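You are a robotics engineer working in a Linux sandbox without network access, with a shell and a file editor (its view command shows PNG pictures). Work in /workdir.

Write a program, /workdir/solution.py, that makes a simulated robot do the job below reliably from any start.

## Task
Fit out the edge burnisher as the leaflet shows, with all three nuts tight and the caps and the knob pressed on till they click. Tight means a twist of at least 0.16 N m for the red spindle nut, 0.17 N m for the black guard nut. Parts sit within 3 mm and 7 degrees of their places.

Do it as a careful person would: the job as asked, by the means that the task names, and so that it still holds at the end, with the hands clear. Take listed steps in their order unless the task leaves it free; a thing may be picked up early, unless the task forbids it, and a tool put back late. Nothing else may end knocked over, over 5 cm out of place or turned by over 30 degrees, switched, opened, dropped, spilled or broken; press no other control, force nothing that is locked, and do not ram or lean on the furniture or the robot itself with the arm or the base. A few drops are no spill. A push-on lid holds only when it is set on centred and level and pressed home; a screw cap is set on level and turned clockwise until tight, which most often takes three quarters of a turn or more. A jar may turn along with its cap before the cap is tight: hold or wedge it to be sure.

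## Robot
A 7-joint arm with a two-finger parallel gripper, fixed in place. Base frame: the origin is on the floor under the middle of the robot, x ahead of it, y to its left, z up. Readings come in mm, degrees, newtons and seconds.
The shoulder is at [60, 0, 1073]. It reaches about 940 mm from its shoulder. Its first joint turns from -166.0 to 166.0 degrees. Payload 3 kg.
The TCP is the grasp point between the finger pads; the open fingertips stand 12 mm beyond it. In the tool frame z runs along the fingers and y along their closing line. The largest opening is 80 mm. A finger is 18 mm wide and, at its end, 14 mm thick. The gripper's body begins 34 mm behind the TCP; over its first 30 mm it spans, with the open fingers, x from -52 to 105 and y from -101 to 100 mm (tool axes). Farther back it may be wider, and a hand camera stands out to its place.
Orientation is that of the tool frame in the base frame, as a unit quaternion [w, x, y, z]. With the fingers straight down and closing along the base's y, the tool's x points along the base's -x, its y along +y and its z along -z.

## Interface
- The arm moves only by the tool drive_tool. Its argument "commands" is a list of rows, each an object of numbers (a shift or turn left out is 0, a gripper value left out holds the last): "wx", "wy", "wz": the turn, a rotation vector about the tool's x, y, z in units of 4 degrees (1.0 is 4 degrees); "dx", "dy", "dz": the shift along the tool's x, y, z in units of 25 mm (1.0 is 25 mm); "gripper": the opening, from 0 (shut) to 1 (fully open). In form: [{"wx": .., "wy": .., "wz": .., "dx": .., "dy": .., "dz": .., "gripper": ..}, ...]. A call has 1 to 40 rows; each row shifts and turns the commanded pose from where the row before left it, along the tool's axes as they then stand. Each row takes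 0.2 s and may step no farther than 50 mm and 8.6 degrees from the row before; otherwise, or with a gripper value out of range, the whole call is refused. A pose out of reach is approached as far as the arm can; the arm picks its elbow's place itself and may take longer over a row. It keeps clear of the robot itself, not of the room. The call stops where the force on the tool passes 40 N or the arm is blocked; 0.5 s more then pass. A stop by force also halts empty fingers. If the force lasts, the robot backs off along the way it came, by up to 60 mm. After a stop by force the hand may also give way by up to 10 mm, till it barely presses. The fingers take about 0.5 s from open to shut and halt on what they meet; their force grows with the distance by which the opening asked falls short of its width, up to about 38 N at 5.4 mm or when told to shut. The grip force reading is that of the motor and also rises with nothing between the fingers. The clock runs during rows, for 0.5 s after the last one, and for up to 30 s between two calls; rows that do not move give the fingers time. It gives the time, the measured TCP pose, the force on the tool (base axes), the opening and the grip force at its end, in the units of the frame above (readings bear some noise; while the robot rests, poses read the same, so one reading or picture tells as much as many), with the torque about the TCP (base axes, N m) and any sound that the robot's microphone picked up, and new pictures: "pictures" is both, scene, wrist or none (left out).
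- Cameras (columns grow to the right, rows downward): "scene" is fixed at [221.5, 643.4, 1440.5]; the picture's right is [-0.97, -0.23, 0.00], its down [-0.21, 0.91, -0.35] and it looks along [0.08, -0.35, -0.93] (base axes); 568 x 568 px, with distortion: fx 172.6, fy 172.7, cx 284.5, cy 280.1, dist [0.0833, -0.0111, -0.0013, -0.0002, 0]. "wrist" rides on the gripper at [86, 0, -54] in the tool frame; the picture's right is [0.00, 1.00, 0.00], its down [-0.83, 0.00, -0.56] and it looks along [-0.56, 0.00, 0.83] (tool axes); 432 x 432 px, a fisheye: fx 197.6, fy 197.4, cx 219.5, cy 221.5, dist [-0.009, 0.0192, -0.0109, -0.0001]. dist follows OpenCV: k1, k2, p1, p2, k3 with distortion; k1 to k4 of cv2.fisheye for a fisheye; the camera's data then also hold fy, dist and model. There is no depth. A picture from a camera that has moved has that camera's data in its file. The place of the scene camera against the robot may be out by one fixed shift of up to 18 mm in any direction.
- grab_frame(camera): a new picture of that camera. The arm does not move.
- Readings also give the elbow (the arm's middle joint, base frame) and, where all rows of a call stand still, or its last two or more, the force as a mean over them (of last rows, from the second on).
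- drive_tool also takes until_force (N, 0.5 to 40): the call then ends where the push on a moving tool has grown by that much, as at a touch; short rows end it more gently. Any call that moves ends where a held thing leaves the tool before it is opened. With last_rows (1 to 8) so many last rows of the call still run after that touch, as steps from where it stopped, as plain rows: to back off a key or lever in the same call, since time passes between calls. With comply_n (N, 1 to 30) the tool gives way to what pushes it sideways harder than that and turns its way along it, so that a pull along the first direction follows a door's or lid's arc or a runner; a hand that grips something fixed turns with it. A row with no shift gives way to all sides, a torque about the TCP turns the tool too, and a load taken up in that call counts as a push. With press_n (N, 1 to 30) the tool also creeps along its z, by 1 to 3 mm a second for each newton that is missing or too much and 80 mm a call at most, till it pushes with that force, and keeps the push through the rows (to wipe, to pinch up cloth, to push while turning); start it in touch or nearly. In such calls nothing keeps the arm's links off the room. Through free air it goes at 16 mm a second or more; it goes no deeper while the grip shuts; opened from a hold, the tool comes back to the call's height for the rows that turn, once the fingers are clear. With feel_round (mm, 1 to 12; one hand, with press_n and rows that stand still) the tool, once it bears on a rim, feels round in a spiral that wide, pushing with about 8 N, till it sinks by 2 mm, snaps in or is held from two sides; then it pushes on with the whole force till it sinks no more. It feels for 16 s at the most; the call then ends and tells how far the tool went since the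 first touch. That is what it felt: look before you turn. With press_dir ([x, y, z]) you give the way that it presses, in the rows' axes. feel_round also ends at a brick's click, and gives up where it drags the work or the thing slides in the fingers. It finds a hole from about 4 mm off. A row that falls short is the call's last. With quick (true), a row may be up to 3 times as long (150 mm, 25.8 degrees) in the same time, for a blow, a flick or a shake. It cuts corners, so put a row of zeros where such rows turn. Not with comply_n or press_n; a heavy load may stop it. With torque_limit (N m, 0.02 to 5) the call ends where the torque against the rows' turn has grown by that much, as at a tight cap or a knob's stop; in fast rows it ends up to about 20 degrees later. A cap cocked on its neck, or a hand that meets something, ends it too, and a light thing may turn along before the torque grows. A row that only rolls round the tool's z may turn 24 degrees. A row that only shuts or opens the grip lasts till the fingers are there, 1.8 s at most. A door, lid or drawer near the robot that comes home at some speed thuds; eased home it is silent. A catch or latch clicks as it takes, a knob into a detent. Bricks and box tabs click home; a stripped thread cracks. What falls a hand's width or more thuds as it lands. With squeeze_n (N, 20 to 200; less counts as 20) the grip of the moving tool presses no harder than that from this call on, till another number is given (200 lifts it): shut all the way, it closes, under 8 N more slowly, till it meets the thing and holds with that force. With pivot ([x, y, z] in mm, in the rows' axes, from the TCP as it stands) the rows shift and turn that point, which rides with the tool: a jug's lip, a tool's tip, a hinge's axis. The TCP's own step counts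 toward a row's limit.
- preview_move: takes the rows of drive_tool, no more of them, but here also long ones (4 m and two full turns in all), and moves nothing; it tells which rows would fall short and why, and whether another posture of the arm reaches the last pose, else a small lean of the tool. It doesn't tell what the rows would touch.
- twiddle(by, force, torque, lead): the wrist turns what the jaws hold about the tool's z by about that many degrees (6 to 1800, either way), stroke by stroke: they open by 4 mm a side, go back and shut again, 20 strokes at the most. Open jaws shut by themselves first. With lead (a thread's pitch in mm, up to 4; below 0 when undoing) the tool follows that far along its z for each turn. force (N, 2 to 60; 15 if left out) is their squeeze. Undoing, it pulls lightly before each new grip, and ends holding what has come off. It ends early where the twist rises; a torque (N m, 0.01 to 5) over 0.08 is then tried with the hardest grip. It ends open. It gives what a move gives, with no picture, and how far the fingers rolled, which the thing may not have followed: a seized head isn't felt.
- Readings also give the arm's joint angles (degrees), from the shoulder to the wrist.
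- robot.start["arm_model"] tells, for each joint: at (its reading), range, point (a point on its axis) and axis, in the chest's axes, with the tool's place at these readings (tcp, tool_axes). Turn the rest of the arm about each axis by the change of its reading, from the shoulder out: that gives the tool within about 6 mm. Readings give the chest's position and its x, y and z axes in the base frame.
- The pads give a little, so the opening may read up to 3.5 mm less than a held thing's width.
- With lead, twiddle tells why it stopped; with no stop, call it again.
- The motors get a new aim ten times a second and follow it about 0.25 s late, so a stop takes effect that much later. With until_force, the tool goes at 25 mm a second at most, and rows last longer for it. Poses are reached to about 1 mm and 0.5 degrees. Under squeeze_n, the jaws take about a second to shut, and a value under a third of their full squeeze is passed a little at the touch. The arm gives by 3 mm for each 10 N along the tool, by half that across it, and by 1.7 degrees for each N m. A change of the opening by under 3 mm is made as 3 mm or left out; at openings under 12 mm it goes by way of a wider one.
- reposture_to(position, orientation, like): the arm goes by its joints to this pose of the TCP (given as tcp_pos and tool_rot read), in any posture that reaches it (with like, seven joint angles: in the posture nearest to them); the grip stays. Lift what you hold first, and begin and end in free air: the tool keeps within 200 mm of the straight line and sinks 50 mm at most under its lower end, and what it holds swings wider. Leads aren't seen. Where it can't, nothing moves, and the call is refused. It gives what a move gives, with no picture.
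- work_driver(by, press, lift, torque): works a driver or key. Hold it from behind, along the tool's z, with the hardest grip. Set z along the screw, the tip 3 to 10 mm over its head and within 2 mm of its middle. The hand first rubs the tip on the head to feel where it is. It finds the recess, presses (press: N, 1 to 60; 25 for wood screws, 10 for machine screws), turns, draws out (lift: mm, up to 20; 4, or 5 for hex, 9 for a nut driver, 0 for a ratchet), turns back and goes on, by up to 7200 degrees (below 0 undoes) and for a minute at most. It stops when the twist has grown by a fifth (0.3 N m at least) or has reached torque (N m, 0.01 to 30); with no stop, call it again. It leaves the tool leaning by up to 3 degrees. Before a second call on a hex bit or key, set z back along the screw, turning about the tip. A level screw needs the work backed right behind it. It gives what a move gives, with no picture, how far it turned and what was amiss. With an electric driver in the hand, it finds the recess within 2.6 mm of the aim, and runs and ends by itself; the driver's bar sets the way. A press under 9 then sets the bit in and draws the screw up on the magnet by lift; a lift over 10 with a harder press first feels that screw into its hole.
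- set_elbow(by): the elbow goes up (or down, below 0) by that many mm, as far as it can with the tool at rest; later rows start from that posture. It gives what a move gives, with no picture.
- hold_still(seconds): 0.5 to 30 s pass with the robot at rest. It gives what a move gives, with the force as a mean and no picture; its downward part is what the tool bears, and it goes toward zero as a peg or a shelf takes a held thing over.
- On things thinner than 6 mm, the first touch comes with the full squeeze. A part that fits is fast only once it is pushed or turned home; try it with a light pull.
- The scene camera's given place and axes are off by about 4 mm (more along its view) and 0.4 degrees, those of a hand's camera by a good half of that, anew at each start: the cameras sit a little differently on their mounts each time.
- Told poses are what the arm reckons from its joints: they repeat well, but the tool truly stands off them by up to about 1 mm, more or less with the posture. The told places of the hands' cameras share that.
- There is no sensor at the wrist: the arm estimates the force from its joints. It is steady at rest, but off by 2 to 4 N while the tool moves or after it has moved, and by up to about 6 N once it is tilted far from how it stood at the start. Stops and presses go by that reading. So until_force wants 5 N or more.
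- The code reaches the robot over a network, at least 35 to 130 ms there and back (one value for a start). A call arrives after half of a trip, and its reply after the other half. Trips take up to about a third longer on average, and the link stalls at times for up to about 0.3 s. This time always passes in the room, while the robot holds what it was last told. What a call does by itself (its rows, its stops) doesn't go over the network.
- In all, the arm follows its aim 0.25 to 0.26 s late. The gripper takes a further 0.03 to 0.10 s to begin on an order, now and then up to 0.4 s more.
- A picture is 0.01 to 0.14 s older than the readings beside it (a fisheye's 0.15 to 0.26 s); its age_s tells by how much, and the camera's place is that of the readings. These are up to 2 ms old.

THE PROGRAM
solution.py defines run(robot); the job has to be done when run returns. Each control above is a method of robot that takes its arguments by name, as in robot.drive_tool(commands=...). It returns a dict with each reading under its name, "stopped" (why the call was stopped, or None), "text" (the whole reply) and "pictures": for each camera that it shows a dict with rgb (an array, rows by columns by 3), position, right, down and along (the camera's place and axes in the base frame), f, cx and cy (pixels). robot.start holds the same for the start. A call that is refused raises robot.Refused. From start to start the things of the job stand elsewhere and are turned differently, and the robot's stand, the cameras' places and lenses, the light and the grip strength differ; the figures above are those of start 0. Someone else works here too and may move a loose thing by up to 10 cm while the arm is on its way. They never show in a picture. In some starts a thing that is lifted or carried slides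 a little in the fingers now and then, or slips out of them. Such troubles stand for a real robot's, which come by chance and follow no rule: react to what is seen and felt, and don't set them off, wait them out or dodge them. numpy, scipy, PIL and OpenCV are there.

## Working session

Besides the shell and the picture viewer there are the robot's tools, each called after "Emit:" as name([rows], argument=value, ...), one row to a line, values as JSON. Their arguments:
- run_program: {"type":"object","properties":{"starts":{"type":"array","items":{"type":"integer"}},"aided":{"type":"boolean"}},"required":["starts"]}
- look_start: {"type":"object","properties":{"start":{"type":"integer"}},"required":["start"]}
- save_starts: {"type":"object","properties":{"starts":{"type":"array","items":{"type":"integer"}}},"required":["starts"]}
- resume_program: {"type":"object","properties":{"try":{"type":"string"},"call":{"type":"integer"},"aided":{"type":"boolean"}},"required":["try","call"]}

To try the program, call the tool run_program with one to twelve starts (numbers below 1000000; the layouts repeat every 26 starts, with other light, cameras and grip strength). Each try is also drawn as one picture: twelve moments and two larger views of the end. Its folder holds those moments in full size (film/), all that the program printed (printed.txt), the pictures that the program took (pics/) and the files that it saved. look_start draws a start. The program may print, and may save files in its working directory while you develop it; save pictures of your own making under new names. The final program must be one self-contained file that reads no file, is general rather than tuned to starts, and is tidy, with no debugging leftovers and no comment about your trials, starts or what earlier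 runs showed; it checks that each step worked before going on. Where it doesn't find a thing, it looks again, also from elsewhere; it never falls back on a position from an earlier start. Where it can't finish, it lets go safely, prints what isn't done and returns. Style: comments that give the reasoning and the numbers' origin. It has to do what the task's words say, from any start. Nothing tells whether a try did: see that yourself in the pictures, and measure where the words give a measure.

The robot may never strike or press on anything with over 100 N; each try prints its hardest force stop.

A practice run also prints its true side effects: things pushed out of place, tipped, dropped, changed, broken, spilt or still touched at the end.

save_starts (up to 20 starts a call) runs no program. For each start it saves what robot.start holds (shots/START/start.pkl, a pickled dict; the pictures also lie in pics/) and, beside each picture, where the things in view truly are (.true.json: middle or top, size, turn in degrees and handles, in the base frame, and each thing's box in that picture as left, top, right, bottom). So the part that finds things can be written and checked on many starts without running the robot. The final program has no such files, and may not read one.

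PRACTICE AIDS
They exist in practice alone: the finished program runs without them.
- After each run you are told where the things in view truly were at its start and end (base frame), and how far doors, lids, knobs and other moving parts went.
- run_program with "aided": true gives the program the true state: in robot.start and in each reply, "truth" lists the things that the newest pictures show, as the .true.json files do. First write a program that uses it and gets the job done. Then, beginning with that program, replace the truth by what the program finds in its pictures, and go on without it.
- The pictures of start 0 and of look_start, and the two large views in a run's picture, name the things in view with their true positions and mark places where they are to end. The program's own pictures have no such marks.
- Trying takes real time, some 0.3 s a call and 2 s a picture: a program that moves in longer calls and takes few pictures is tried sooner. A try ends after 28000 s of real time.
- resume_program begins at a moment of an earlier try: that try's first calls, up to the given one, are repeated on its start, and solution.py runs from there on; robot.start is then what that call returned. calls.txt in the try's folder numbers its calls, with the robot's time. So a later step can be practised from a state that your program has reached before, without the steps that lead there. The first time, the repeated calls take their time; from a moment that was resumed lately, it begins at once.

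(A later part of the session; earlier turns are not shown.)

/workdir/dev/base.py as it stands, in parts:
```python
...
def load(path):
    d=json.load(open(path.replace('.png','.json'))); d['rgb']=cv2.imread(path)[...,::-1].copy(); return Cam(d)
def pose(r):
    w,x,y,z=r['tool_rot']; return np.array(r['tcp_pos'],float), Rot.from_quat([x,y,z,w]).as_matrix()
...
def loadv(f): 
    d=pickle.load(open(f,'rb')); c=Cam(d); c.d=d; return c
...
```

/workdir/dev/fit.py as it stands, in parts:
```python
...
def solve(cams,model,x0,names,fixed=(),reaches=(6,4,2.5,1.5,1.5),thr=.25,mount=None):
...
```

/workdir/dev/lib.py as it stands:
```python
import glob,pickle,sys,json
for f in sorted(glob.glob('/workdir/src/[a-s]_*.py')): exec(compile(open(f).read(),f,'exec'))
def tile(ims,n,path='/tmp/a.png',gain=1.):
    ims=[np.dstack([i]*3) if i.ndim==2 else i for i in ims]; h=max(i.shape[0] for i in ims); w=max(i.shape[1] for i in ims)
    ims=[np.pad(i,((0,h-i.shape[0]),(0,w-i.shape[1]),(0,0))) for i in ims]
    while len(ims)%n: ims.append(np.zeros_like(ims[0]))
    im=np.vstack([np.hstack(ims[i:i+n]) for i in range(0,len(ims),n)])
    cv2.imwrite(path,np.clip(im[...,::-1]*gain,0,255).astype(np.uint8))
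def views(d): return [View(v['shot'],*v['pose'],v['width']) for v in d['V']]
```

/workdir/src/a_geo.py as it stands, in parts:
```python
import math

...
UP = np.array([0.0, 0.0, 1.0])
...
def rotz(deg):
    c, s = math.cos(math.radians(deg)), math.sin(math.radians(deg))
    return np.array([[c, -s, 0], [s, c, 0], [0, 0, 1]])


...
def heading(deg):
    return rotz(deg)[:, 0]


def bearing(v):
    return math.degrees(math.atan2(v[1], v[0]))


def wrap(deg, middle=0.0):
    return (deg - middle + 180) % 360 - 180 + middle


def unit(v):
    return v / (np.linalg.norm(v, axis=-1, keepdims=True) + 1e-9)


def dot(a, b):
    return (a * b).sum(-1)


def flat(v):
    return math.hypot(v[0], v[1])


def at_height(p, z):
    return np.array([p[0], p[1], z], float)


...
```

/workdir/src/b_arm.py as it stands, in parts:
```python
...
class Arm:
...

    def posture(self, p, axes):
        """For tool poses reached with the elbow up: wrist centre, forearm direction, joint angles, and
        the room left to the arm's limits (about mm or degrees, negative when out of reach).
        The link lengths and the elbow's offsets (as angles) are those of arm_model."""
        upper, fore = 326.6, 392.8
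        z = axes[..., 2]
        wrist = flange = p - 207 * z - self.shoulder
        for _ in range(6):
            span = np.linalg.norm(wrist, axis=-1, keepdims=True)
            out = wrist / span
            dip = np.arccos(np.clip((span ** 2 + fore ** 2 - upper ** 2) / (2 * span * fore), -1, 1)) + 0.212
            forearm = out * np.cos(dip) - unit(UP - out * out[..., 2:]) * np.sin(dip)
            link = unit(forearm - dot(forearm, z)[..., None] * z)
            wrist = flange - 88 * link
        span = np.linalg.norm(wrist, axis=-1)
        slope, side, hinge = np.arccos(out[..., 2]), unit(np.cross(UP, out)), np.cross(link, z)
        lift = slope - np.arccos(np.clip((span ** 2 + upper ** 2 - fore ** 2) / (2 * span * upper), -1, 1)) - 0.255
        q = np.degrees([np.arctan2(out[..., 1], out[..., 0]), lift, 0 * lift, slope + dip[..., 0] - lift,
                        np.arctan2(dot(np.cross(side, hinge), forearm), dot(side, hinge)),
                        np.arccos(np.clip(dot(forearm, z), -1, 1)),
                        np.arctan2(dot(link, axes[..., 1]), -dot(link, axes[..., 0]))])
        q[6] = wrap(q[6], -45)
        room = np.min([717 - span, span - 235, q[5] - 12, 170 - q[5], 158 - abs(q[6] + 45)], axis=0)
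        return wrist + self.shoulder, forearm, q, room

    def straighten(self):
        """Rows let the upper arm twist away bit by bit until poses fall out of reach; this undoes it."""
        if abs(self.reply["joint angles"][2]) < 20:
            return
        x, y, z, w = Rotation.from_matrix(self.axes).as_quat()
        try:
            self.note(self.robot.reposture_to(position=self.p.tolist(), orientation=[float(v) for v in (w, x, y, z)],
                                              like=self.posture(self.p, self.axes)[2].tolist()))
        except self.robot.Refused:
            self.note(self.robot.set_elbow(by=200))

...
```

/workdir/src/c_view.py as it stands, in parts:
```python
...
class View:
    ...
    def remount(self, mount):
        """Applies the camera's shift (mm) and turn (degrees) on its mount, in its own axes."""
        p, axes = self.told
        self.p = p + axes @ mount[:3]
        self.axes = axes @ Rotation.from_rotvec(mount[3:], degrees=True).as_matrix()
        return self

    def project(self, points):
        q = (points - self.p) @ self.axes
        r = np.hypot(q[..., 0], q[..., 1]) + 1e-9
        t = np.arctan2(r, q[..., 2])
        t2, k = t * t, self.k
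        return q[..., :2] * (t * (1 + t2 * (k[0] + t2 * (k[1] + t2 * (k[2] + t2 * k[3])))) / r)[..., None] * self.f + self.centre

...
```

View /tmp/a.png

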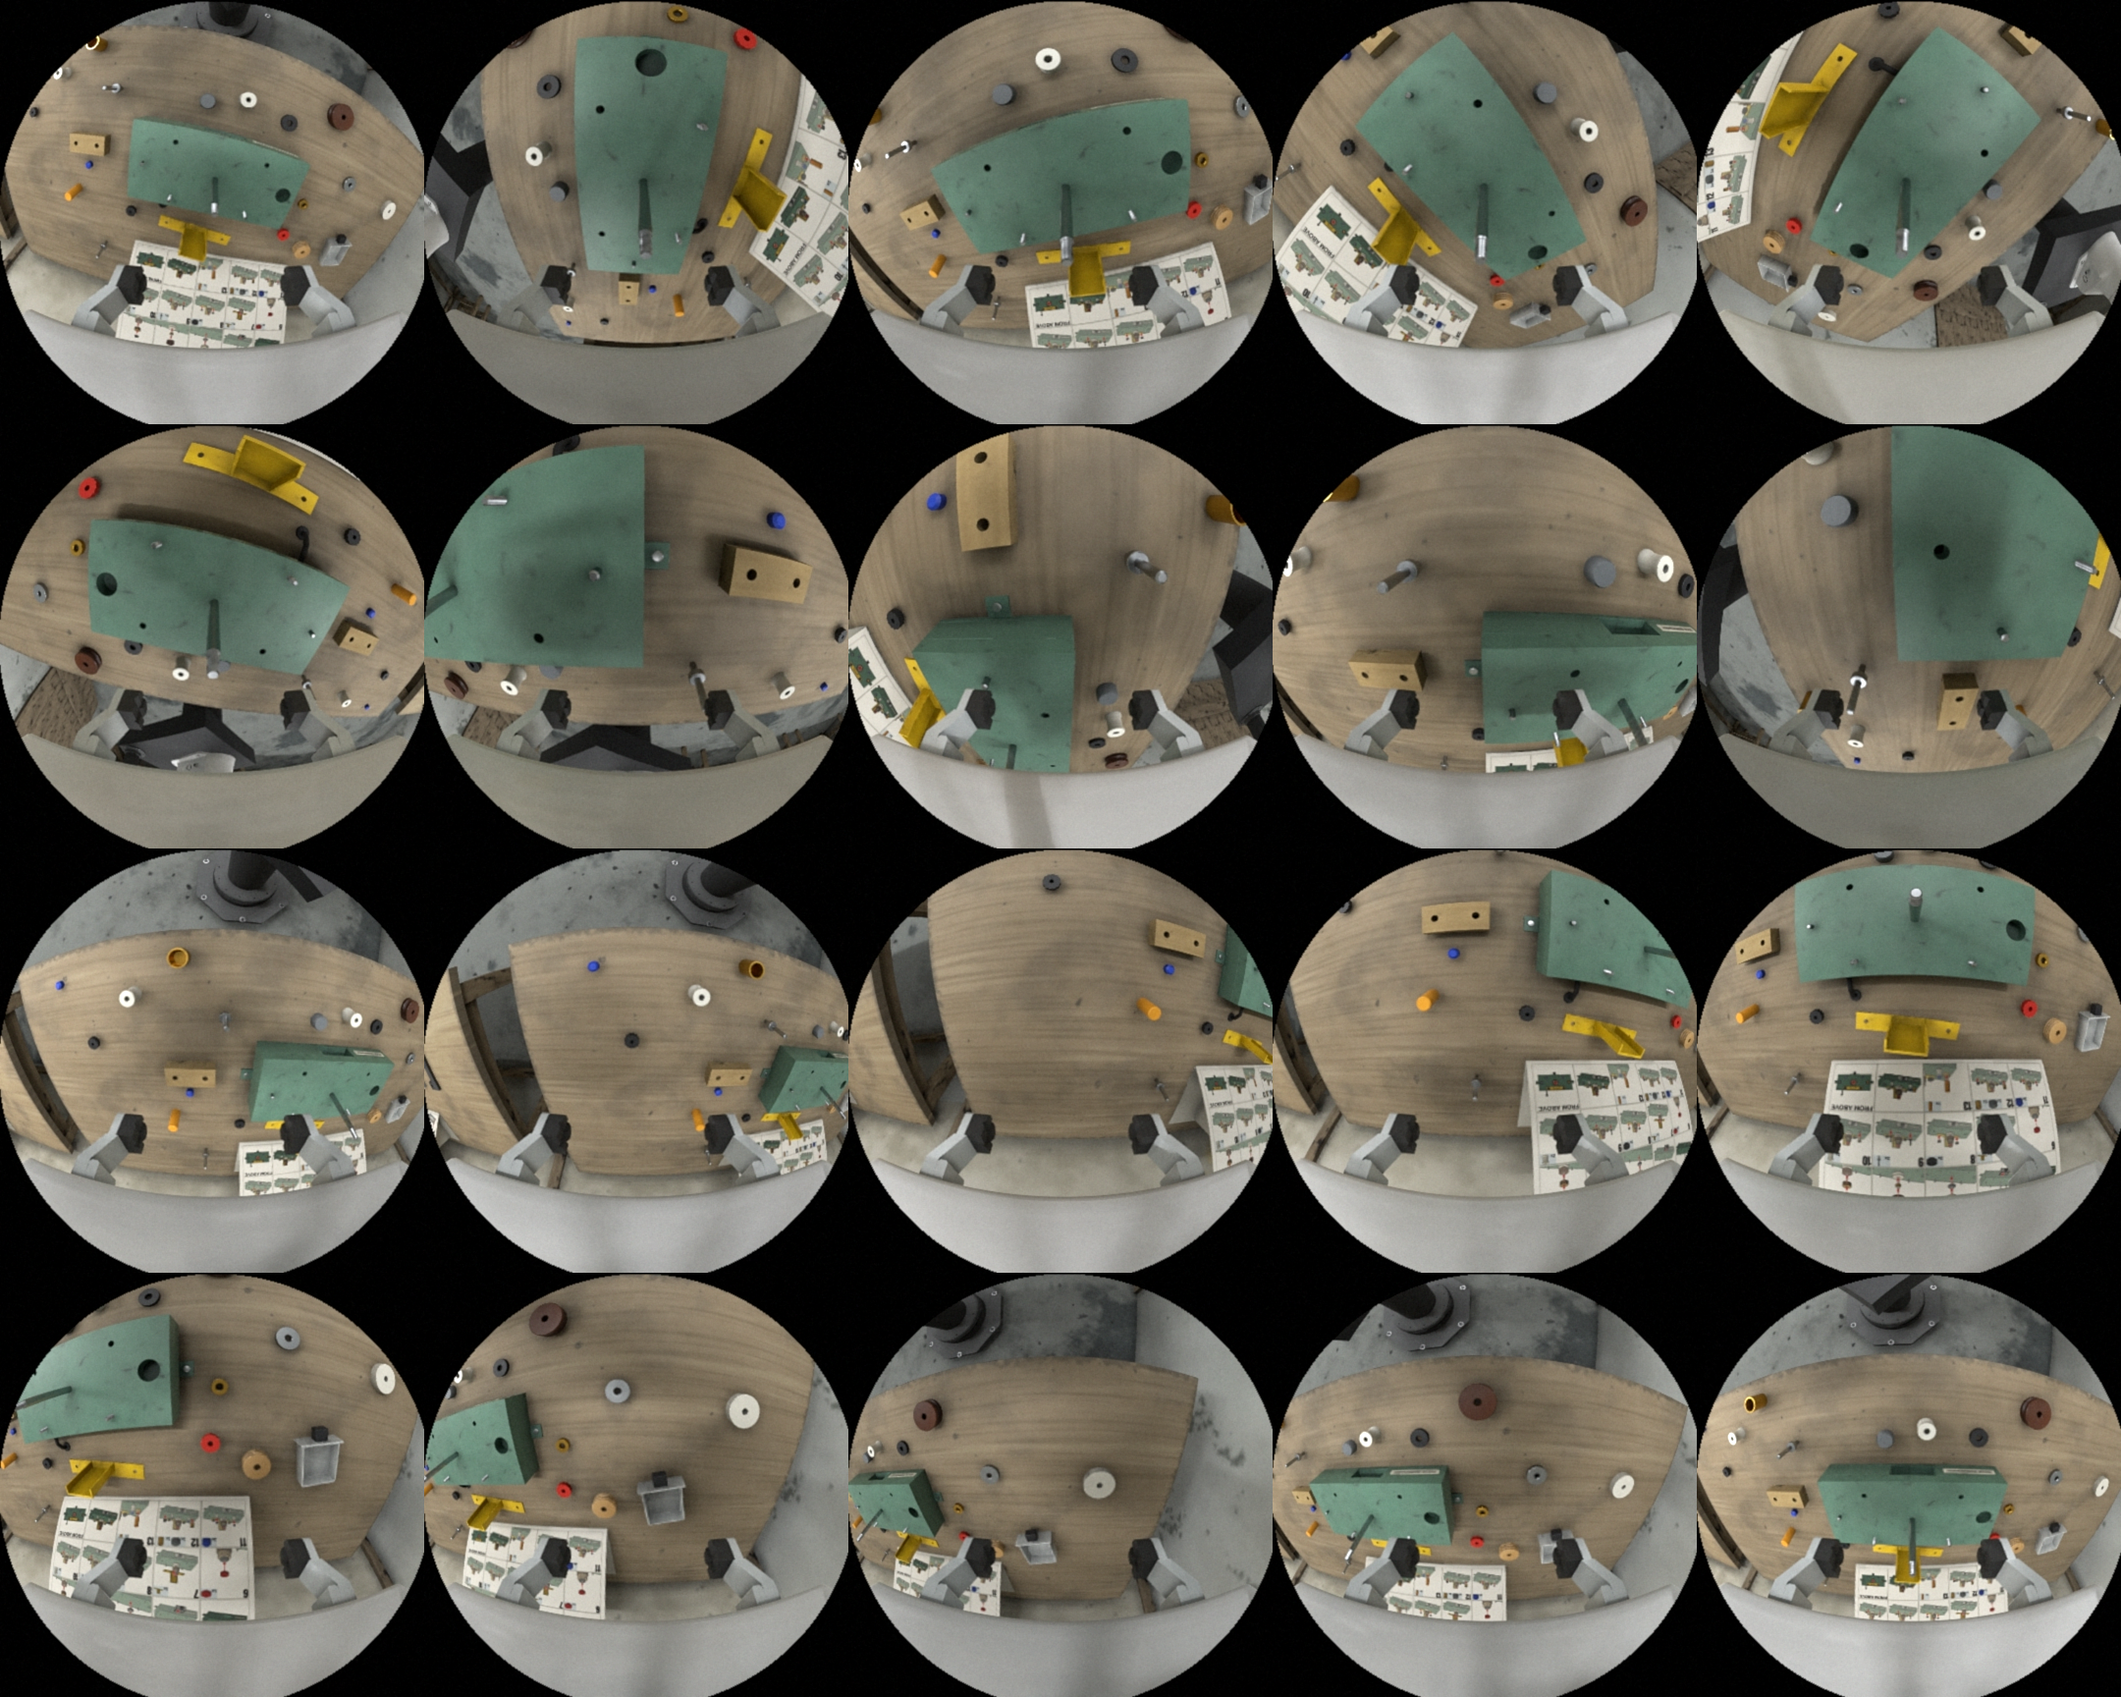

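```bash
cd /workdir; python3 - <<'E'
s=open('src/b_arm.py').read()
a=s.index('    def posture'); b=s.index('    def straighten')
s=s[:a]+'''    def posture(self, p, axes):
        """For tool poses reached with the elbow up: wrist centre, forearm direction, joint angles, and
        the room left to the arm's limits (about mm or degrees, negative when out of reach).
        The link lengths and the elbow's offsets (as angles) are those of arm_model."""
        upper, fore = 326.6, 392.8
        # The wrist centre lies on a circle round the tool's axis; the last joint's angle says where.
        roll = np.radians(np.arange(-224.0, 135, 4))
        x, y, z = (axes[..., None, :, i] for i in range(3))
        link = y * np.sin(roll)[:, None] - x * np.cos(roll)[:, None]
        wrist = p[..., None, :] - 207 * z - 88 * link - self.shoulder
        span = np.linalg.norm(wrist, axis=-1)
        out = unit(wrist)
        dip = np.arccos(np.clip((span ** 2 + fore ** 2 - upper ** 2) / (2 * span * fore), -1, 1)) + 0.212
        forearm = out * np.cos(dip)[..., None] - unit(UP - out * out[..., 2:]) * np.sin(dip)[..., None]
        slope, side, hinge = np.arccos(out[..., 2]), unit(np.cross(UP, out)), np.cross(link, z)
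        lift = slope - np.arccos(np.clip((span ** 2 + upper ** 2 - fore ** 2) / (2 * span * upper), -1, 1)) - 0.255
        q = np.degrees(np.stack([np.arctan2(out[..., 1], out[..., 0]), lift, 0 * lift, slope + dip - lift,
                                 np.arctan2(dot(np.cross(side, hinge), forearm), dot(side, hinge)),
                                 np.arctan2(dot(forearm, link), dot(forearm, z)), roll + 0 * lift], -1))
        room = np.min([717 - span, 171 - q[..., 3], q[..., 5] + 23, 170 - q[..., 5], 158 - abs(q[..., 6] + 45)], 0)
        # The wrist's hinge has to stand square to the forearm; of the two ways, take the unflipped one.
        best = np.argmax(0.1 * dot(hinge, side) - abs(dot(hinge, forearm)), -1)[..., None, None]
        wrist, forearm, q, room = (np.take_along_axis(a, best, -2)[..., 0, :] for a in (wrist, forearm, q, room[..., None]))
        return wrist + self.shoulder, forearm, q, room[..., 0]

'''+s[b:]
open('src/b_arm.py','w').write(s)
E
cat >> src/c_view.py <<'E'

    def clear(self, pixels):
        """Which pixels show the room: inside the lens's circle, and off the fingers and the hand's body."""
        u, v = pixels[..., 0] - self.centre[0], pixels[..., 1] - self.centre[1]
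        between = (abs(u) < 0.82 * self.width - 3) & (v < 112)
        return (np.hypot(u, v + 5) < 204) & ((v < 36) | between)

    def sample(self, image, pixels, how=cv2.INTER_LINEAR):
        grid = pixels.reshape(-1, pixels.shape[-2], 2).astype(np.float32)
        return cv2.remap(image, grid, None, how).reshape(pixels.shape[:-1] + image.shape[2:])

    @cached_property
    def tones(self):
        """The picture on a scale that weighs dark and bright edges more alike."""
        return np.sqrt(cv2.GaussianBlur(self.rgb.astype(np.float32), (0, 0), 0.6) + 4)

    def edges(self, points, tangents, reach):
        """For points of a model's outline: the strongest edge within `reach` pixels across it,
        the direction across, and a weight that is zero where there is no edge."""
        pixels = self.project(points)
        along = unit(self.project(points + 0.3 * tangents) - pixels)
        across = along[:, ::-1] * [1, -1]
        steps = np.arange(-reach - 1, reach + 1.01, 0.5)
        line = pixels[:, None] + steps[:, None] * across[:, None]
        profile = sum(self.sample(self.tones, line + s * along[:, None], cv2.INTER_CUBIC) for s in (-1, 0, 1)) / 3
        slope = np.linalg.norm(profile[:, 2:] - profile[:, :-2], axis=2)
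        n, i = np.arange(len(points)), np.argmax(slope[:, 1:-1], 1) + 1
        a, b, c = slope[n, i - 1], slope[n, i], slope[n, i + 1]
        offset = steps[i + 1] + 0.25 * (a - c) / np.minimum(a - 2 * b + c, -1e-6)
        good = (b >= a) & (b >= c) & (b > 0.2) & self.clear(pixels)
        return pixels + across * np.where(good, offset, 0)[:, None], across, np.where(good, np.minimum(b, 1.5) / 1.5, 0)


# ---------------------------------------------------------------- fitting outlines to pictures
# An outline is an array of points with their tangents, n x 6.

def circle(x, y, z, radius, n=24):
    c, s = np.cos(np.arange(n) * 2 * np.pi / n), np.sin(np.arange(n) * 2 * np.pi / n)
    return np.c_[x + radius * c, y + radius * s, z + 0 * c, -s, c, 0 * c]


def line(a, b, n):
    a, b = np.array(a, float), np.array(b, float)
    return np.c_[a + (np.arange(n)[:, None] + 0.5) / n * (b - a), np.tile(unit(b - a), (n, 1))]


def flanks(eye, x, y, low, high, radius, n=8):
    """The two sides of an upright cylinder as seen from `eye`."""
    gap = eye - [x, y, 0]
    spread = math.degrees(math.acos(min(1.0, radius / (flat(gap) + 1e-6))))
    feet = [[x, y, 0] + radius * heading(bearing(gap) + s * spread) for s in (1, -1)]
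    return np.vstack([line(at_height(f, low), at_height(f, high), n) for f in feet])


def turned(pose):
    """The axes of a pose (x, y, z, yaw, tilt about the base's x, tilt about its y)."""
    return Rotation.from_rotvec([pose[4], pose[5], 0], degrees=True).as_matrix() @ rotz(pose[3])


def fit(views, outline, pose, leeway, reaches=(4, 2.5, 1.5, 1.5), mount=None):
    """Moves a thing's outline onto the edges in the views. `outline(eye)` gives it in the thing's own
    frame, `leeway` how far each number of the pose is expected to be off (0 holds it). With `mount`,
    the camera's mount is fitted too. Returns the pose (and mount), and the share of the outline
    that found an edge within 0.7 pixels."""
    start = np.r_[pose, [] if mount is None else mount].astype(float)
    leeway = np.r_[leeway, [] if mount is None else [8, 8, 8, 1, 1, 1]].astype(float)
    loose, x, share = np.flatnonzero(leeway), start.copy(), 0.0

    def misses(x, found):
        axes, out = turned(x), []
        for view, (points, edge, across, _) in zip(views, found):
            if mount is not None:
                view.remount(x[6:])
            out.append(dot(view.project(points @ axes.T + x[:3]) - edge, across))
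        return np.concatenate(out)

    for reach in reaches:
        axes, found, in_sight = turned(x), [], 0
        for view in views:
            if mount is not None:
                view.remount(x[6:])
            shape = outline((view.p - x[:3]) @ axes)
            points = shape[:, :3] @ axes.T + x[:3]
            found.append((shape[:, :3], *view.edges(points, shape[:, 3:] @ axes.T, reach)))
            in_sight += view.clear(view.project(points)).sum()
        strength = np.concatenate([f[3] for f in found])
        miss = misses(x, found)
        slopes = np.stack([(misses(x + 0.02 * np.eye(len(x))[i], found) - miss) / 0.02 for i in loose], 1)
        step = np.zeros(len(loose))
        for scale in np.geomspace(reach, reach / 5, 6):
            # Cauchy weights shed the edges of other things. A point counts as good to half a pixel.
            weight = 4 * strength / (1 + ((miss + slopes @ step) / scale) ** 2)
            step = np.linalg.solve(slopes.T * weight @ slopes + np.diag(leeway[loose] ** -2.0),
                                   (start - x)[loose] / leeway[loose] ** 2 - slopes.T * weight @ miss)
        x[loose] += step
        share = ((abs(misses(x, found)) < 0.7) & (strength > 0)).sum() / max(in_sight, 20)
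    return x, share
E
sed -i 's/^import math$/import math\nfrom functools import cached_property/' src/a_geo.py
cat > dev/cal.py <<'E'
import sys,time; sys.path.insert(0,'/workdir/dev')
from lib import *
G=dict(L=150,W=71,hx=75,hy=-45,hr=3.3,rx=-124,ry=-1,rr=14,sx=0,sy=2.5,sr=4.9)
def deck(eye,G=G):
    L,W=G['L'],G['W']
    return np.vstack([line([-L+3,s*W,0],[L-3,s*W,0],40) for s in (1,-1)]+[line([s*L,-W+3,0],[s*L,W-3,0],20) for s in (1,-1)]+
      [circle(s*G['hx'],G['hy'],0,G['hr'],12) for s in (1,-1)]+[circle(G['rx'],G['ry'],0,G['rr'],24),flanks(eye,G['sx'],G['sy'],8,84,G['sr'],12)])
def tcp_in_cam(v,m):
    v.remount(m); t=(v.p-v.tcp)@v.hand; return t
if __name__=='__main__':
  for f in sorted(glob.glob('runs/019_start*/survey.pkl')):
    d=pickle.load(open(f,'rb')); V=views(d); t=time.time()
    p,s=fit(V[:1],deck,[*d['o'][:2],800,d['a'],0,0],[10,10,0,3,0,0],(8,5,3))
    x,s=fit(V[:6],deck,p,[10,10,0,3,0,0],(8,6,4,2.5,1.5,1.5),mount=np.zeros(6))
    y,s2=fit(V[:10],deck,x[:6],[10,10,0,3,0,0],(2.5,1.5,1.5),mount=x[6:])
    z,s3=fit(V,deck,x[:6],[10,10,0,3,0,0],(2.5,1.5,1.5),mount=y[6:])
    print(f[5:15],round(time.time()-t,1),np.round([s,s2,s3],2),x[[0,1,3]].round(2),x[6:].round(2),'| low',(y-x)[[0,1,3,6,7,8,9,10,11]].round(2),'| all',(z-x)[[0,1,3,6,7,8,9,10,11]].round(2))
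    E=[fit([v.remount(y[6:])],deck,y[:6],[3,3,3,1,0,0],(1.5,1.5))[0][:4]-y[:4] for v in V[:10]]
    print('    per view xyz',np.std(E,0).round(2),np.abs(E).max(0).round(2))
E
python3 dev/cal.py
```

```text
019_start0 0.2 [0.86 0.85 0.86] [530.78 459.68 -44.02] [-0.33  3.75 -2.12 -0.26  0.67 -0.88] | low [ 0.06 -0.02 -1.02  1.38 -0.08 -0.03 -0.03 -0.54  0.89] | all [ 0.12  0.02 -1.1   1.81 -0.13 -0.13 -0.07 -0.7   1.  ]
    per view xyz [0.18 0.21 0.49 0.13] [0.28 0.42 1.12 0.3 ]
019_start1 0.2 [0.88 0.85 0.88] [550.68 249.48 269.43] [-0.57  3.59 -1.81  0.15 -0.19  0.35] | low [-0.01  0.04  0.42 -0.39  0.01  0.01  0.    0.19 -0.36] | all [ 0.02  0.03  0.4  -0.2   0.15  0.03  0.05  0.13 -0.34]
    per view xyz [0.22 0.26 0.28 0.09] [0.45 0.43 0.54 0.16]
019_start2 0.2 [0.93 0.9  0.92] [500.78 100.48 270.27] [ 1.83  1.42 -2.69  0.02  0.26 -0.46] | low [ 0.    0.   -0.27  0.36  0.09  0.06  0.02 -0.14  0.24] | all [-0.01 -0.08 -0.28  0.74  0.01 -0.01 -0.01 -0.23  0.22]
    per view xyz [0.43 0.4  0.48 0.06] [1.39 1.12 1.42 0.14]
019_start3 0.3 [0.85 0.83 0.84] [649.93  99.92 -90.02] [-1.11  3.3  -1.25 -0.1   0.11  0.02] | low [ 0.02  0.04  0.02  0.03  0.23  0.07  0.05 -0.01 -0.  ] | all [-0.07  0.07  0.08  0.05 -0.01 -0.22 -0.03  0.02 -0.09]
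    per view xyz [0.35 0.36 0.29 0.09] [1.02 0.74 0.55 0.2 ]
019_start4 0.3 [0.82 0.82 0.84] [601.87  99.99 -90.03] [ 0.51  3.96  0.51  0.06  0.23 -0.04] | low [-0.   -0.04 -0.1   0.3   0.14  0.01  0.03 -0.09  0.06] | all [-0.02  0.09 -0.01 -0.11  0.24 -0.22  0.06  0.03  0.  ]
    per view xyz [0.21 0.2  0.18 0.09] [0.36 0.4  0.44 0.17]
019_start5 0.3 [0.86 0.82 0.86] [495.49 425.01 -45.  ] [ 2.18  1.53  1.4  -0.02  0.18 -0.14] | low [-0.04  0.05  0.04 -0.29 -0.07 -0.04 -0.01  0.06  0.01] | all [ 0.02  0.07  0.   -0.14 -0.04 -0.21 -0.02  0.02  0.06]
    per view xyz [0.35 0.32 0.29 0.1 ] [0.81 0.71 0.54 0.26]
019_start6 0.2 [0.84 0.82 0.84] [353.92 496.18 -45.32] [ 1.47  2.28 -0.86 -0.08  0.08 -0.02] | low [ 0.01 -0.08  0.46 -0.5  -0.46 -0.05 -0.09  0.22 -0.42] | all [-0.03  0.18  0.41 -0.17 -0.68 -0.53 -0.16  0.09 -0.38]
    per view xyz [0.43 0.39 0.23 0.15] [0.74 0.93 0.46 0.35]
019_start8 0.2 [0.9  0.88 0.89] [459.85 390.27 -46.12] [-0.25  4.18  1.89 -0.18 -0.56  0.91] | low [-0.08  0.15  1.11 -1.49 -0.14  0.01 -0.04  0.58 -0.92] | all [-0.05  0.13  1.16 -1.88 -0.09 -0.08 -0.04  0.7  -0.93]
    per view xyz [0.35 0.45 0.48 0.12] [0.78 1.11 1.27 0.25]
019_start9 0.3 [0.86 0.83 0.83] [566.06 354.79 -43.7 ] [-4.    0.45 -1.34 -0.13  0.51 -1.06] | low [ 0.04 -0.09 -1.33  1.78  0.02  0.12  0.03 -0.69  1.14] | all [ 0.1  -0.09 -1.39  2.1   0.32  0.12  0.12 -0.78  1.18]
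    per view xyz [0.38 0.34 0.38 0.15] [0.66 0.73 0.86 0.32]
```

```bash
cd /workdir; cat > dev/col.py <<'E'
from cal import *
import collections
D=dict(collar=(18,10,5.2),felt=(28,16,4.8),spacer=(12,10,5.3),dark=(27,22,4.9),pale=(23,22,4.9),flange=(16,9,5.5),red=(15,15,4),nut=(12,15,2.4),spool=(13,32,3.8),axle=(9,27,4),cap=(8,13,0),knob=(13,17,0),socket=(14,36,11),wax=(10.5,52,0),pan=(35,30,0),guard=(0,3,0),block=(12,26,0))
def kind(n):
    for k,w in dict(collar='collar',felt='felt',spacer='spacer',dark='dark',pale='pale',flange='flange',red='red ',nut='guard nut',spool='spool',axle='guide axle',cap=' cap',knob='knob',socket='socket',wax='stick',pan=' pan',guard='yellow',block='block',leaflet='leaflet').items():
        if w in n: return k
def truth(d):
    out=[]
    for t in d['T']:
        k=kind(t['name']); c=np.array(t['centre'])
        if not any(k==o[0] and flat(c-o[1])<3 for o in out): out.append((k,c,t['yaw']))
    return out
def calibrated(f):
    d=pickle.load(open(f,'rb')); V=views(d)
    p,s=fit(V[:1],deck,[*d['o'][:2],800,d['a'],0,0],[10,10,0,3,0,0],(8,5,3))
    x,s=fit(V[:6],deck,p,[10,10,0,3,0,0],(8,6,4),mount=np.zeros(6))
    x,s=fit(V,deck,x[:6],[10,10,0,3,0,0],(4,2.5,1.5,1.5),mount=x[6:])
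    for v in V: v.remount(x[6:])
    return d,V,x
if __name__=='__main__':
  S=collections.defaultdict(list)
  for f in sorted(glob.glob('runs/019_start*/survey.pkl')):
    d,V,x=calibrated(f); T=truth(d); print(f,len(T),[(k,c.round().tolist(),y) for k,c,y in T if k in('leaflet',)],[((c-x[:3])@rotz(x[3])).round() for k,c,y in T if k in('leaflet','block')],[round(wrap(y-x[3])) for k,c,y in T if k in('leaflet','block')])
    for v in V:
        L=np.log(cv2.GaussianBlur(v.rgb.astype(np.float32),(0,0),.7)+6); F=np.dstack([L[...,0]-L[...,1],L[...,2]-L[...,1],L[...,1]])
        g=np.stack(np.meshgrid(np.arange(-500,500,15.),np.arange(-230,230,15.),[-60.]),-1).reshape(-1,3)@rotz(x[3]).T+x[:3]; px=v.project(g); tab=np.median(v.sample(F,px[v.clear(px)]),0); S['wood'].append(tab)
        for k,c,y in T:
            if k in('leaflet',None): continue
            r,h,b=D[k]
            P=circle(c[0],c[1],740+h,(r+b)/2,16)[:,:3] if k!='guard' else np.array([[s*u,0,0] for s in(1,-1) for u in (45,55,78)])@rotz(y).T+[c[0],c[1],743]
            px=v.project(P); ring=v.project(circle(c[0],c[1],740,r+25,24)[:,:3])
            if v.clear(px).all() and flat(v.p-c)<(v.p[2]-740)*.9:
                m=np.median(v.sample(F,px),0)-tab; m[2]+=tab[2]-np.median(v.sample(F,ring)[:,2]); S[k].append(m)
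                S['table'].append(np.median(v.sample(F,ring[:1]),0)-tab)
  for k,a in S.items():
    a=np.array(a); print(k.ljust(7),len(a),*[f'{np.percentile(a[:,i],5):6.2f}{np.median(a[:,i]):6.2f}{np.percentile(a[:,i],95):6.2f} |' for i in range(3)])
E
python3 dev/col.py
```

```text
runs/019_start0/survey.pkl 17 [] [] []
runs/019_start1/survey.pkl 16 [] [] []
runs/019_start2/survey.pkl 17 [] [] []
runs/019_start3/survey.pkl 17 [] [] []
runs/019_start4/survey.pkl 17 [] [] []
runs/019_start5/survey.pkl 17 [] [] []
runs/019_start6/survey.pkl 16 [] [] []
runs/019_start8/survey.pkl 17 [] [] []
runs/019_start9/survey.pkl 19 [] [] []
wood    165   0.04  0.10  0.13 |  -0.21 -0.18 -0.13 |   4.42  4.58  4.77 |
collar  42  -0.13 -0.12 -0.10 |   0.13  0.18  0.20 |  -0.05  0.26  0.76 |
table   630  -0.27  0.00  0.07 |  -0.25 -0.00  0.05 |  -0.42 -0.07  0.17 |
felt    27  -0.09 -0.08 -0.08 |   0.10  0.11  0.12 |   0.53  0.58  0.64 |
dark    34   0.05  0.26  0.31 |  -0.08 -0.02  0.13 |  -0.75 -0.64 -0.20 |
pale    17   0.07  0.12  0.13 |  -0.24 -0.22 -0.10 |   0.19  0.22  0.32 |
flange  50  -0.12 -0.10 -0.09 |   0.14  0.18  0.19 |  -0.77 -0.61 -0.31 |
pan     20  -0.12 -0.11 -0.11 |   0.15  0.16  0.17 |   0.13  0.25  0.43 |
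spool   97  -0.10 -0.09 -0.08 |   0.09  0.12  0.13 |   0.57  0.65  0.77 |
wax     35   0.20  0.23  0.27 |  -0.83 -0.73 -0.52 |   0.18  0.34  0.47 |
red     30   0.71  0.97  1.08 |   0.01  0.07  0.13 |  -0.73 -0.61 -0.36 |
cap     54  -0.40 -0.28 -0.19 |   0.68  0.83  0.97 |  -0.47 -0.37 -0.18 |
axle    90  -0.11 -0.09 -0.06 |   0.10  0.14  0.19 |  -0.26 -0.09  0.61 |
socket  32   0.01  0.12  0.15 |  -0.48 -0.37 -0.24 |  -0.35 -0.16  0.41 |
nut     41  -0.21 -0.10 -0.08 |   0.09  0.17  0.19 |  -0.81 -0.65 -0.28 |
guard   25   0.07  0.09  0.10 |  -1.15 -1.04 -0.89 |   0.23  0.47  0.62 |
spacer  36   0.05  0.11  0.13 |  -0.59 -0.52 -0.40 |  -0.21 -0.01  0.53 |
```

```bash
cd /workdir; python3 - <<'E'
s=open('src/c_view.py').read()
s=s.replace('''    def edges(self''','''    @cached_property
    def colours(self):
        """Per pixel, against the bench's wood: log of red/green, of blue/green, and of brightness.
        The wood is the commonest warm colour in sight, so this takes out the camera's cast, and its
        brightness is taken locally, which takes out soft shadows."""
        logs = np.log(cv2.GaussianBlur(self.rgb.astype(np.float32), (0, 0), 0.7) + 6)
        tint, bright = logs[..., [0, 2]] - logs[..., [1]], logs[..., 1]
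        room = self.clear(np.dstack(np.indices(bright.shape)[::-1]))
        hand = np.median(tint[-50:-25, 170:270], (0, 1))        # the hand's body is a neutral grey
        seen = tint[room]
        wood = hand + WOOD
        for radius in (0.12, 0.06):
            near = np.linalg.norm(seen - wood, axis=1) < radius
            wood = np.median(seen[near], 0) if near.sum() > 500 else wood
        tint = tint - wood
        weight = (room & (np.linalg.norm(tint, axis=2) < 0.07)).astype(np.float32) + 1e-4
        local = cv2.GaussianBlur(bright * weight, (0, 0), 9) / cv2.GaussianBlur(weight, (0, 0), 9)
        return np.dstack([tint, bright - local]).astype(np.float32)

    @cached_property
    def foreign(self):
        """From 0 on wood to 1 on anything else. The grain strays by about 0.04 in tint."""
        return np.clip(np.linalg.norm(self.colours / np.float32([0.1, 0.11, 0.6]), axis=2) * 1.4 - 0.8, 0, 1)

    def edges(self''')
open('src/c_view.py','w').write(s)
E
echo 'WOOD = np.array([0.10, -0.16])' > src/a_tmp.py
cat > dev/sl.py <<'E'
from col import *
def slices(V,x,zs):
    g=np.stack(np.meshgrid(np.arange(-680,680,2.),np.arange(380,-320,-2.),[0.]),-1)[:,:,0]@rotz(x[3]).T+[x[0],x[1],0]; out=[]
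    for z in zs:
        P=g+[0,0,z]; n=0; s=0; mn=1
        for v in V:
            px=v.project(P); ok=v.clear(px)&(np.linalg.norm(P-v.p,axis=2)<1.8*(v.p[2]-z)); f=v.sample(v.foreign,px)
            n=n+ok; s=s+ok*f; mn=np.minimum(mn,np.where(ok,f,1))
        out.append((s/np.maximum(n,1),mn,n))
    return out
if __name__=='__main__':
  ims=[]
  for i in sys.argv[1:]:
    d,V,x=calibrated(f'runs/019_start{i}/survey.pkl'); t=time.time(); S=slices(V,x,(745,765)); print(time.time()-t)
    print([ (np.median((np.log(v.rgb[-50:-25,170:270]+6.))[...,[0,2]]-np.log(v.rgb[-50:-25,170:270]+6.)[...,[1]],(0,1)).round(2), np.median(v.colours[-50:-25,170:270],(0,1))[:2].round(2)) for v in V[:3]])
    ims+=[S[0][0]*255,S[0][1]*255,S[1][1]*255]
  tile(ims,3)
E
python3 dev/sl.py 6 2 0 5
```

```text
1.8219366073608398
[(array([ 0.  , -0.01]), array([-0.1 ,  0.17], dtype=float32)), (array([ 0.01, -0.07]), array([-0.08,  0.1 ], dtype=float32)), (array([ 0.  , -0.03]), array([-0.09,  0.14], dtype=float32))]
1.8998339176177979
[(array([-0.06,  0.  ]), array([-0.1 ,  0.16], dtype=float32)), (array([-0.05, -0.05]), array([-0.08,  0.11], dtype=float32)), (array([-0.05, -0.01]), array([-0.09,  0.14], dtype=float32))]
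2.012910842895508
[(array([ 0.02, -0.03]), array([-0.11,  0.16], dtype=float32)), (array([ 0.04, -0.07]), array([-0.09,  0.11], dtype=float32)), (array([ 0.04, -0.05]), array([-0.09,  0.13], dtype=float32))]
1.5198941230773926
[(array([ 0.01, -0.03]), array([-0.11,  0.16], dtype=float32)), (array([ 0.03, -0.07]), array([-0.09,  0.11], dtype=float32)), (array([ 0.03, -0.07]), array([-0.08,  0.12], dtype=float32))]
```

View /tmp/a.png

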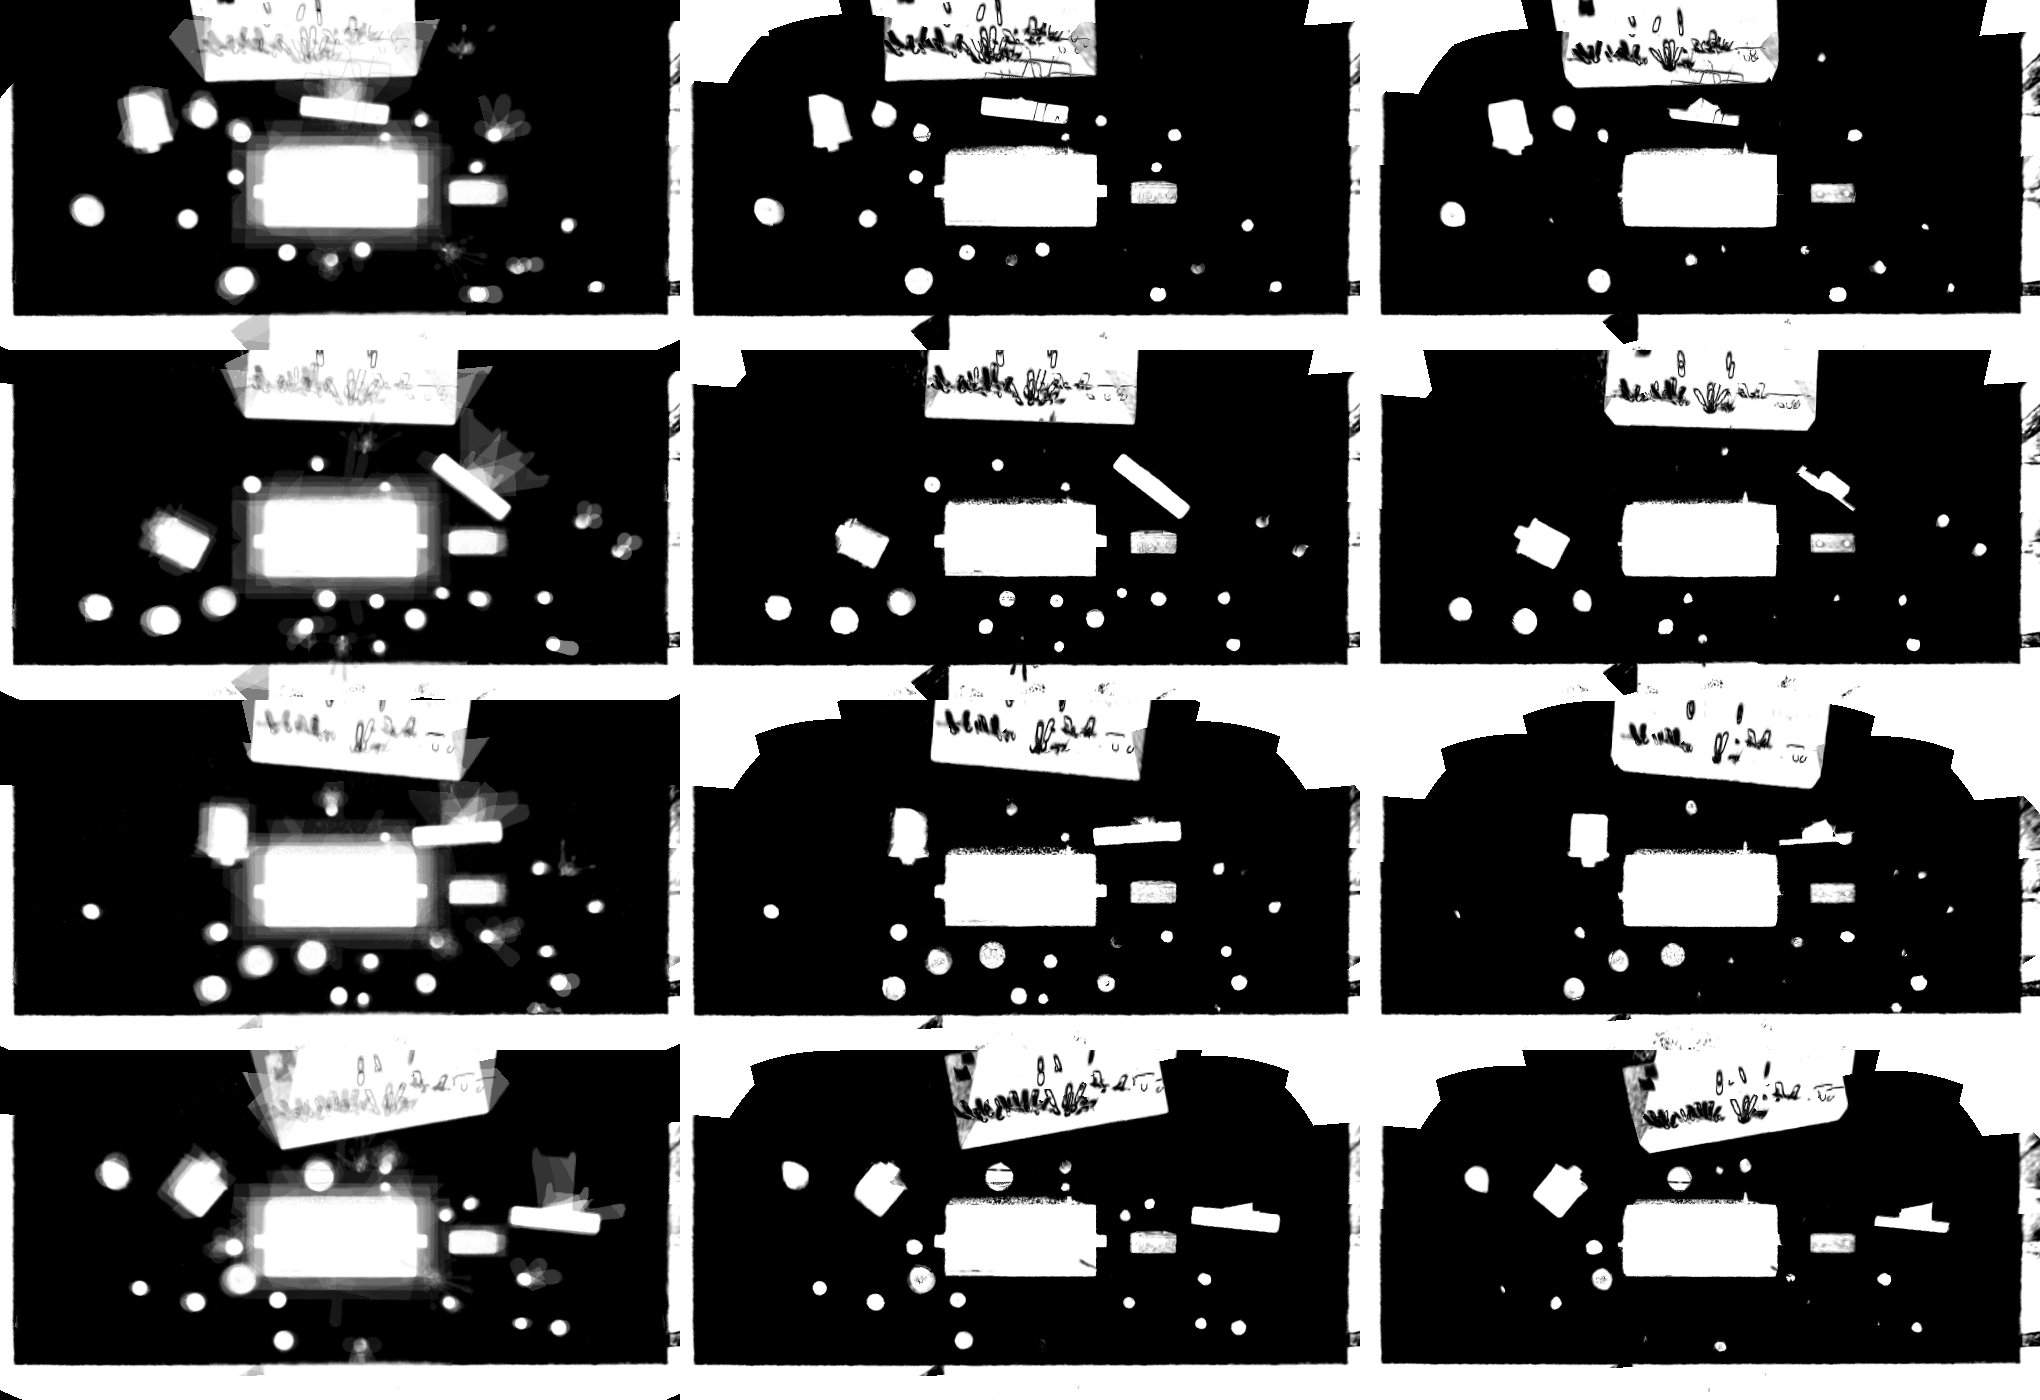

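```bash
cd /workdir; ls runs/009_start0/*.pkl | xargs -n1 basename | tr '\n' ' '; python3 - <<'E'
import sys; sys.path.insert(0,'dev')
from base import *
import glob
def crop(f):
    c=loadv(f); im=c.rgb[170:340,135:305]; im=cv2.resize(im,(340,340),interpolation=cv2.INTER_CUBIC); return np.clip(im*(120/im.mean()),0,255)
fs=[]
for r,ns in (('009','collar felt spacer dark pale flange red'),('013','nut'),('016','axle spool cap knob socket wax')):
    for n in ns.split(): fs+=glob.glob(f'runs/{r}_start0/v*_{n}.pkl')[:1]+glob.glob(f'runs/{r}_start0/v*_{n}_held.pkl')[:1]
tile([crop(f) for f in fs],6)
E
```

```text
v000_collar.pkl v001_collar_held.pkl v002_collar_over.pkl v003_collar_in.pkl v004_collar_done.pkl v005_felt.pkl v006_felt_held.pkl v007_felt_over.pkl v008_felt_in.pkl v009_felt_done.pkl v010_spacer.pkl v011_spacer_held.pkl v012_spacer_over.pkl v013_spacer_in.pkl v014_spacer_done.pkl v015_dark.pkl v016_dark_held.pkl v017_dark_over.pkl v018_dark_in.pkl v019_dark_done.pkl v020_pale.pkl v021_pale_held.pkl v022_pale_over.pkl v023_pale_in.pkl v024_pale_done.pkl v025_flange.pkl v026_flange_held.pkl v027_flange_over.pkl v028_flange_in.pkl v029_flange_done.pkl v030_red.pkl v031_red_held.pkl v032_red_over.pkl v033_red_in.pkl 
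```

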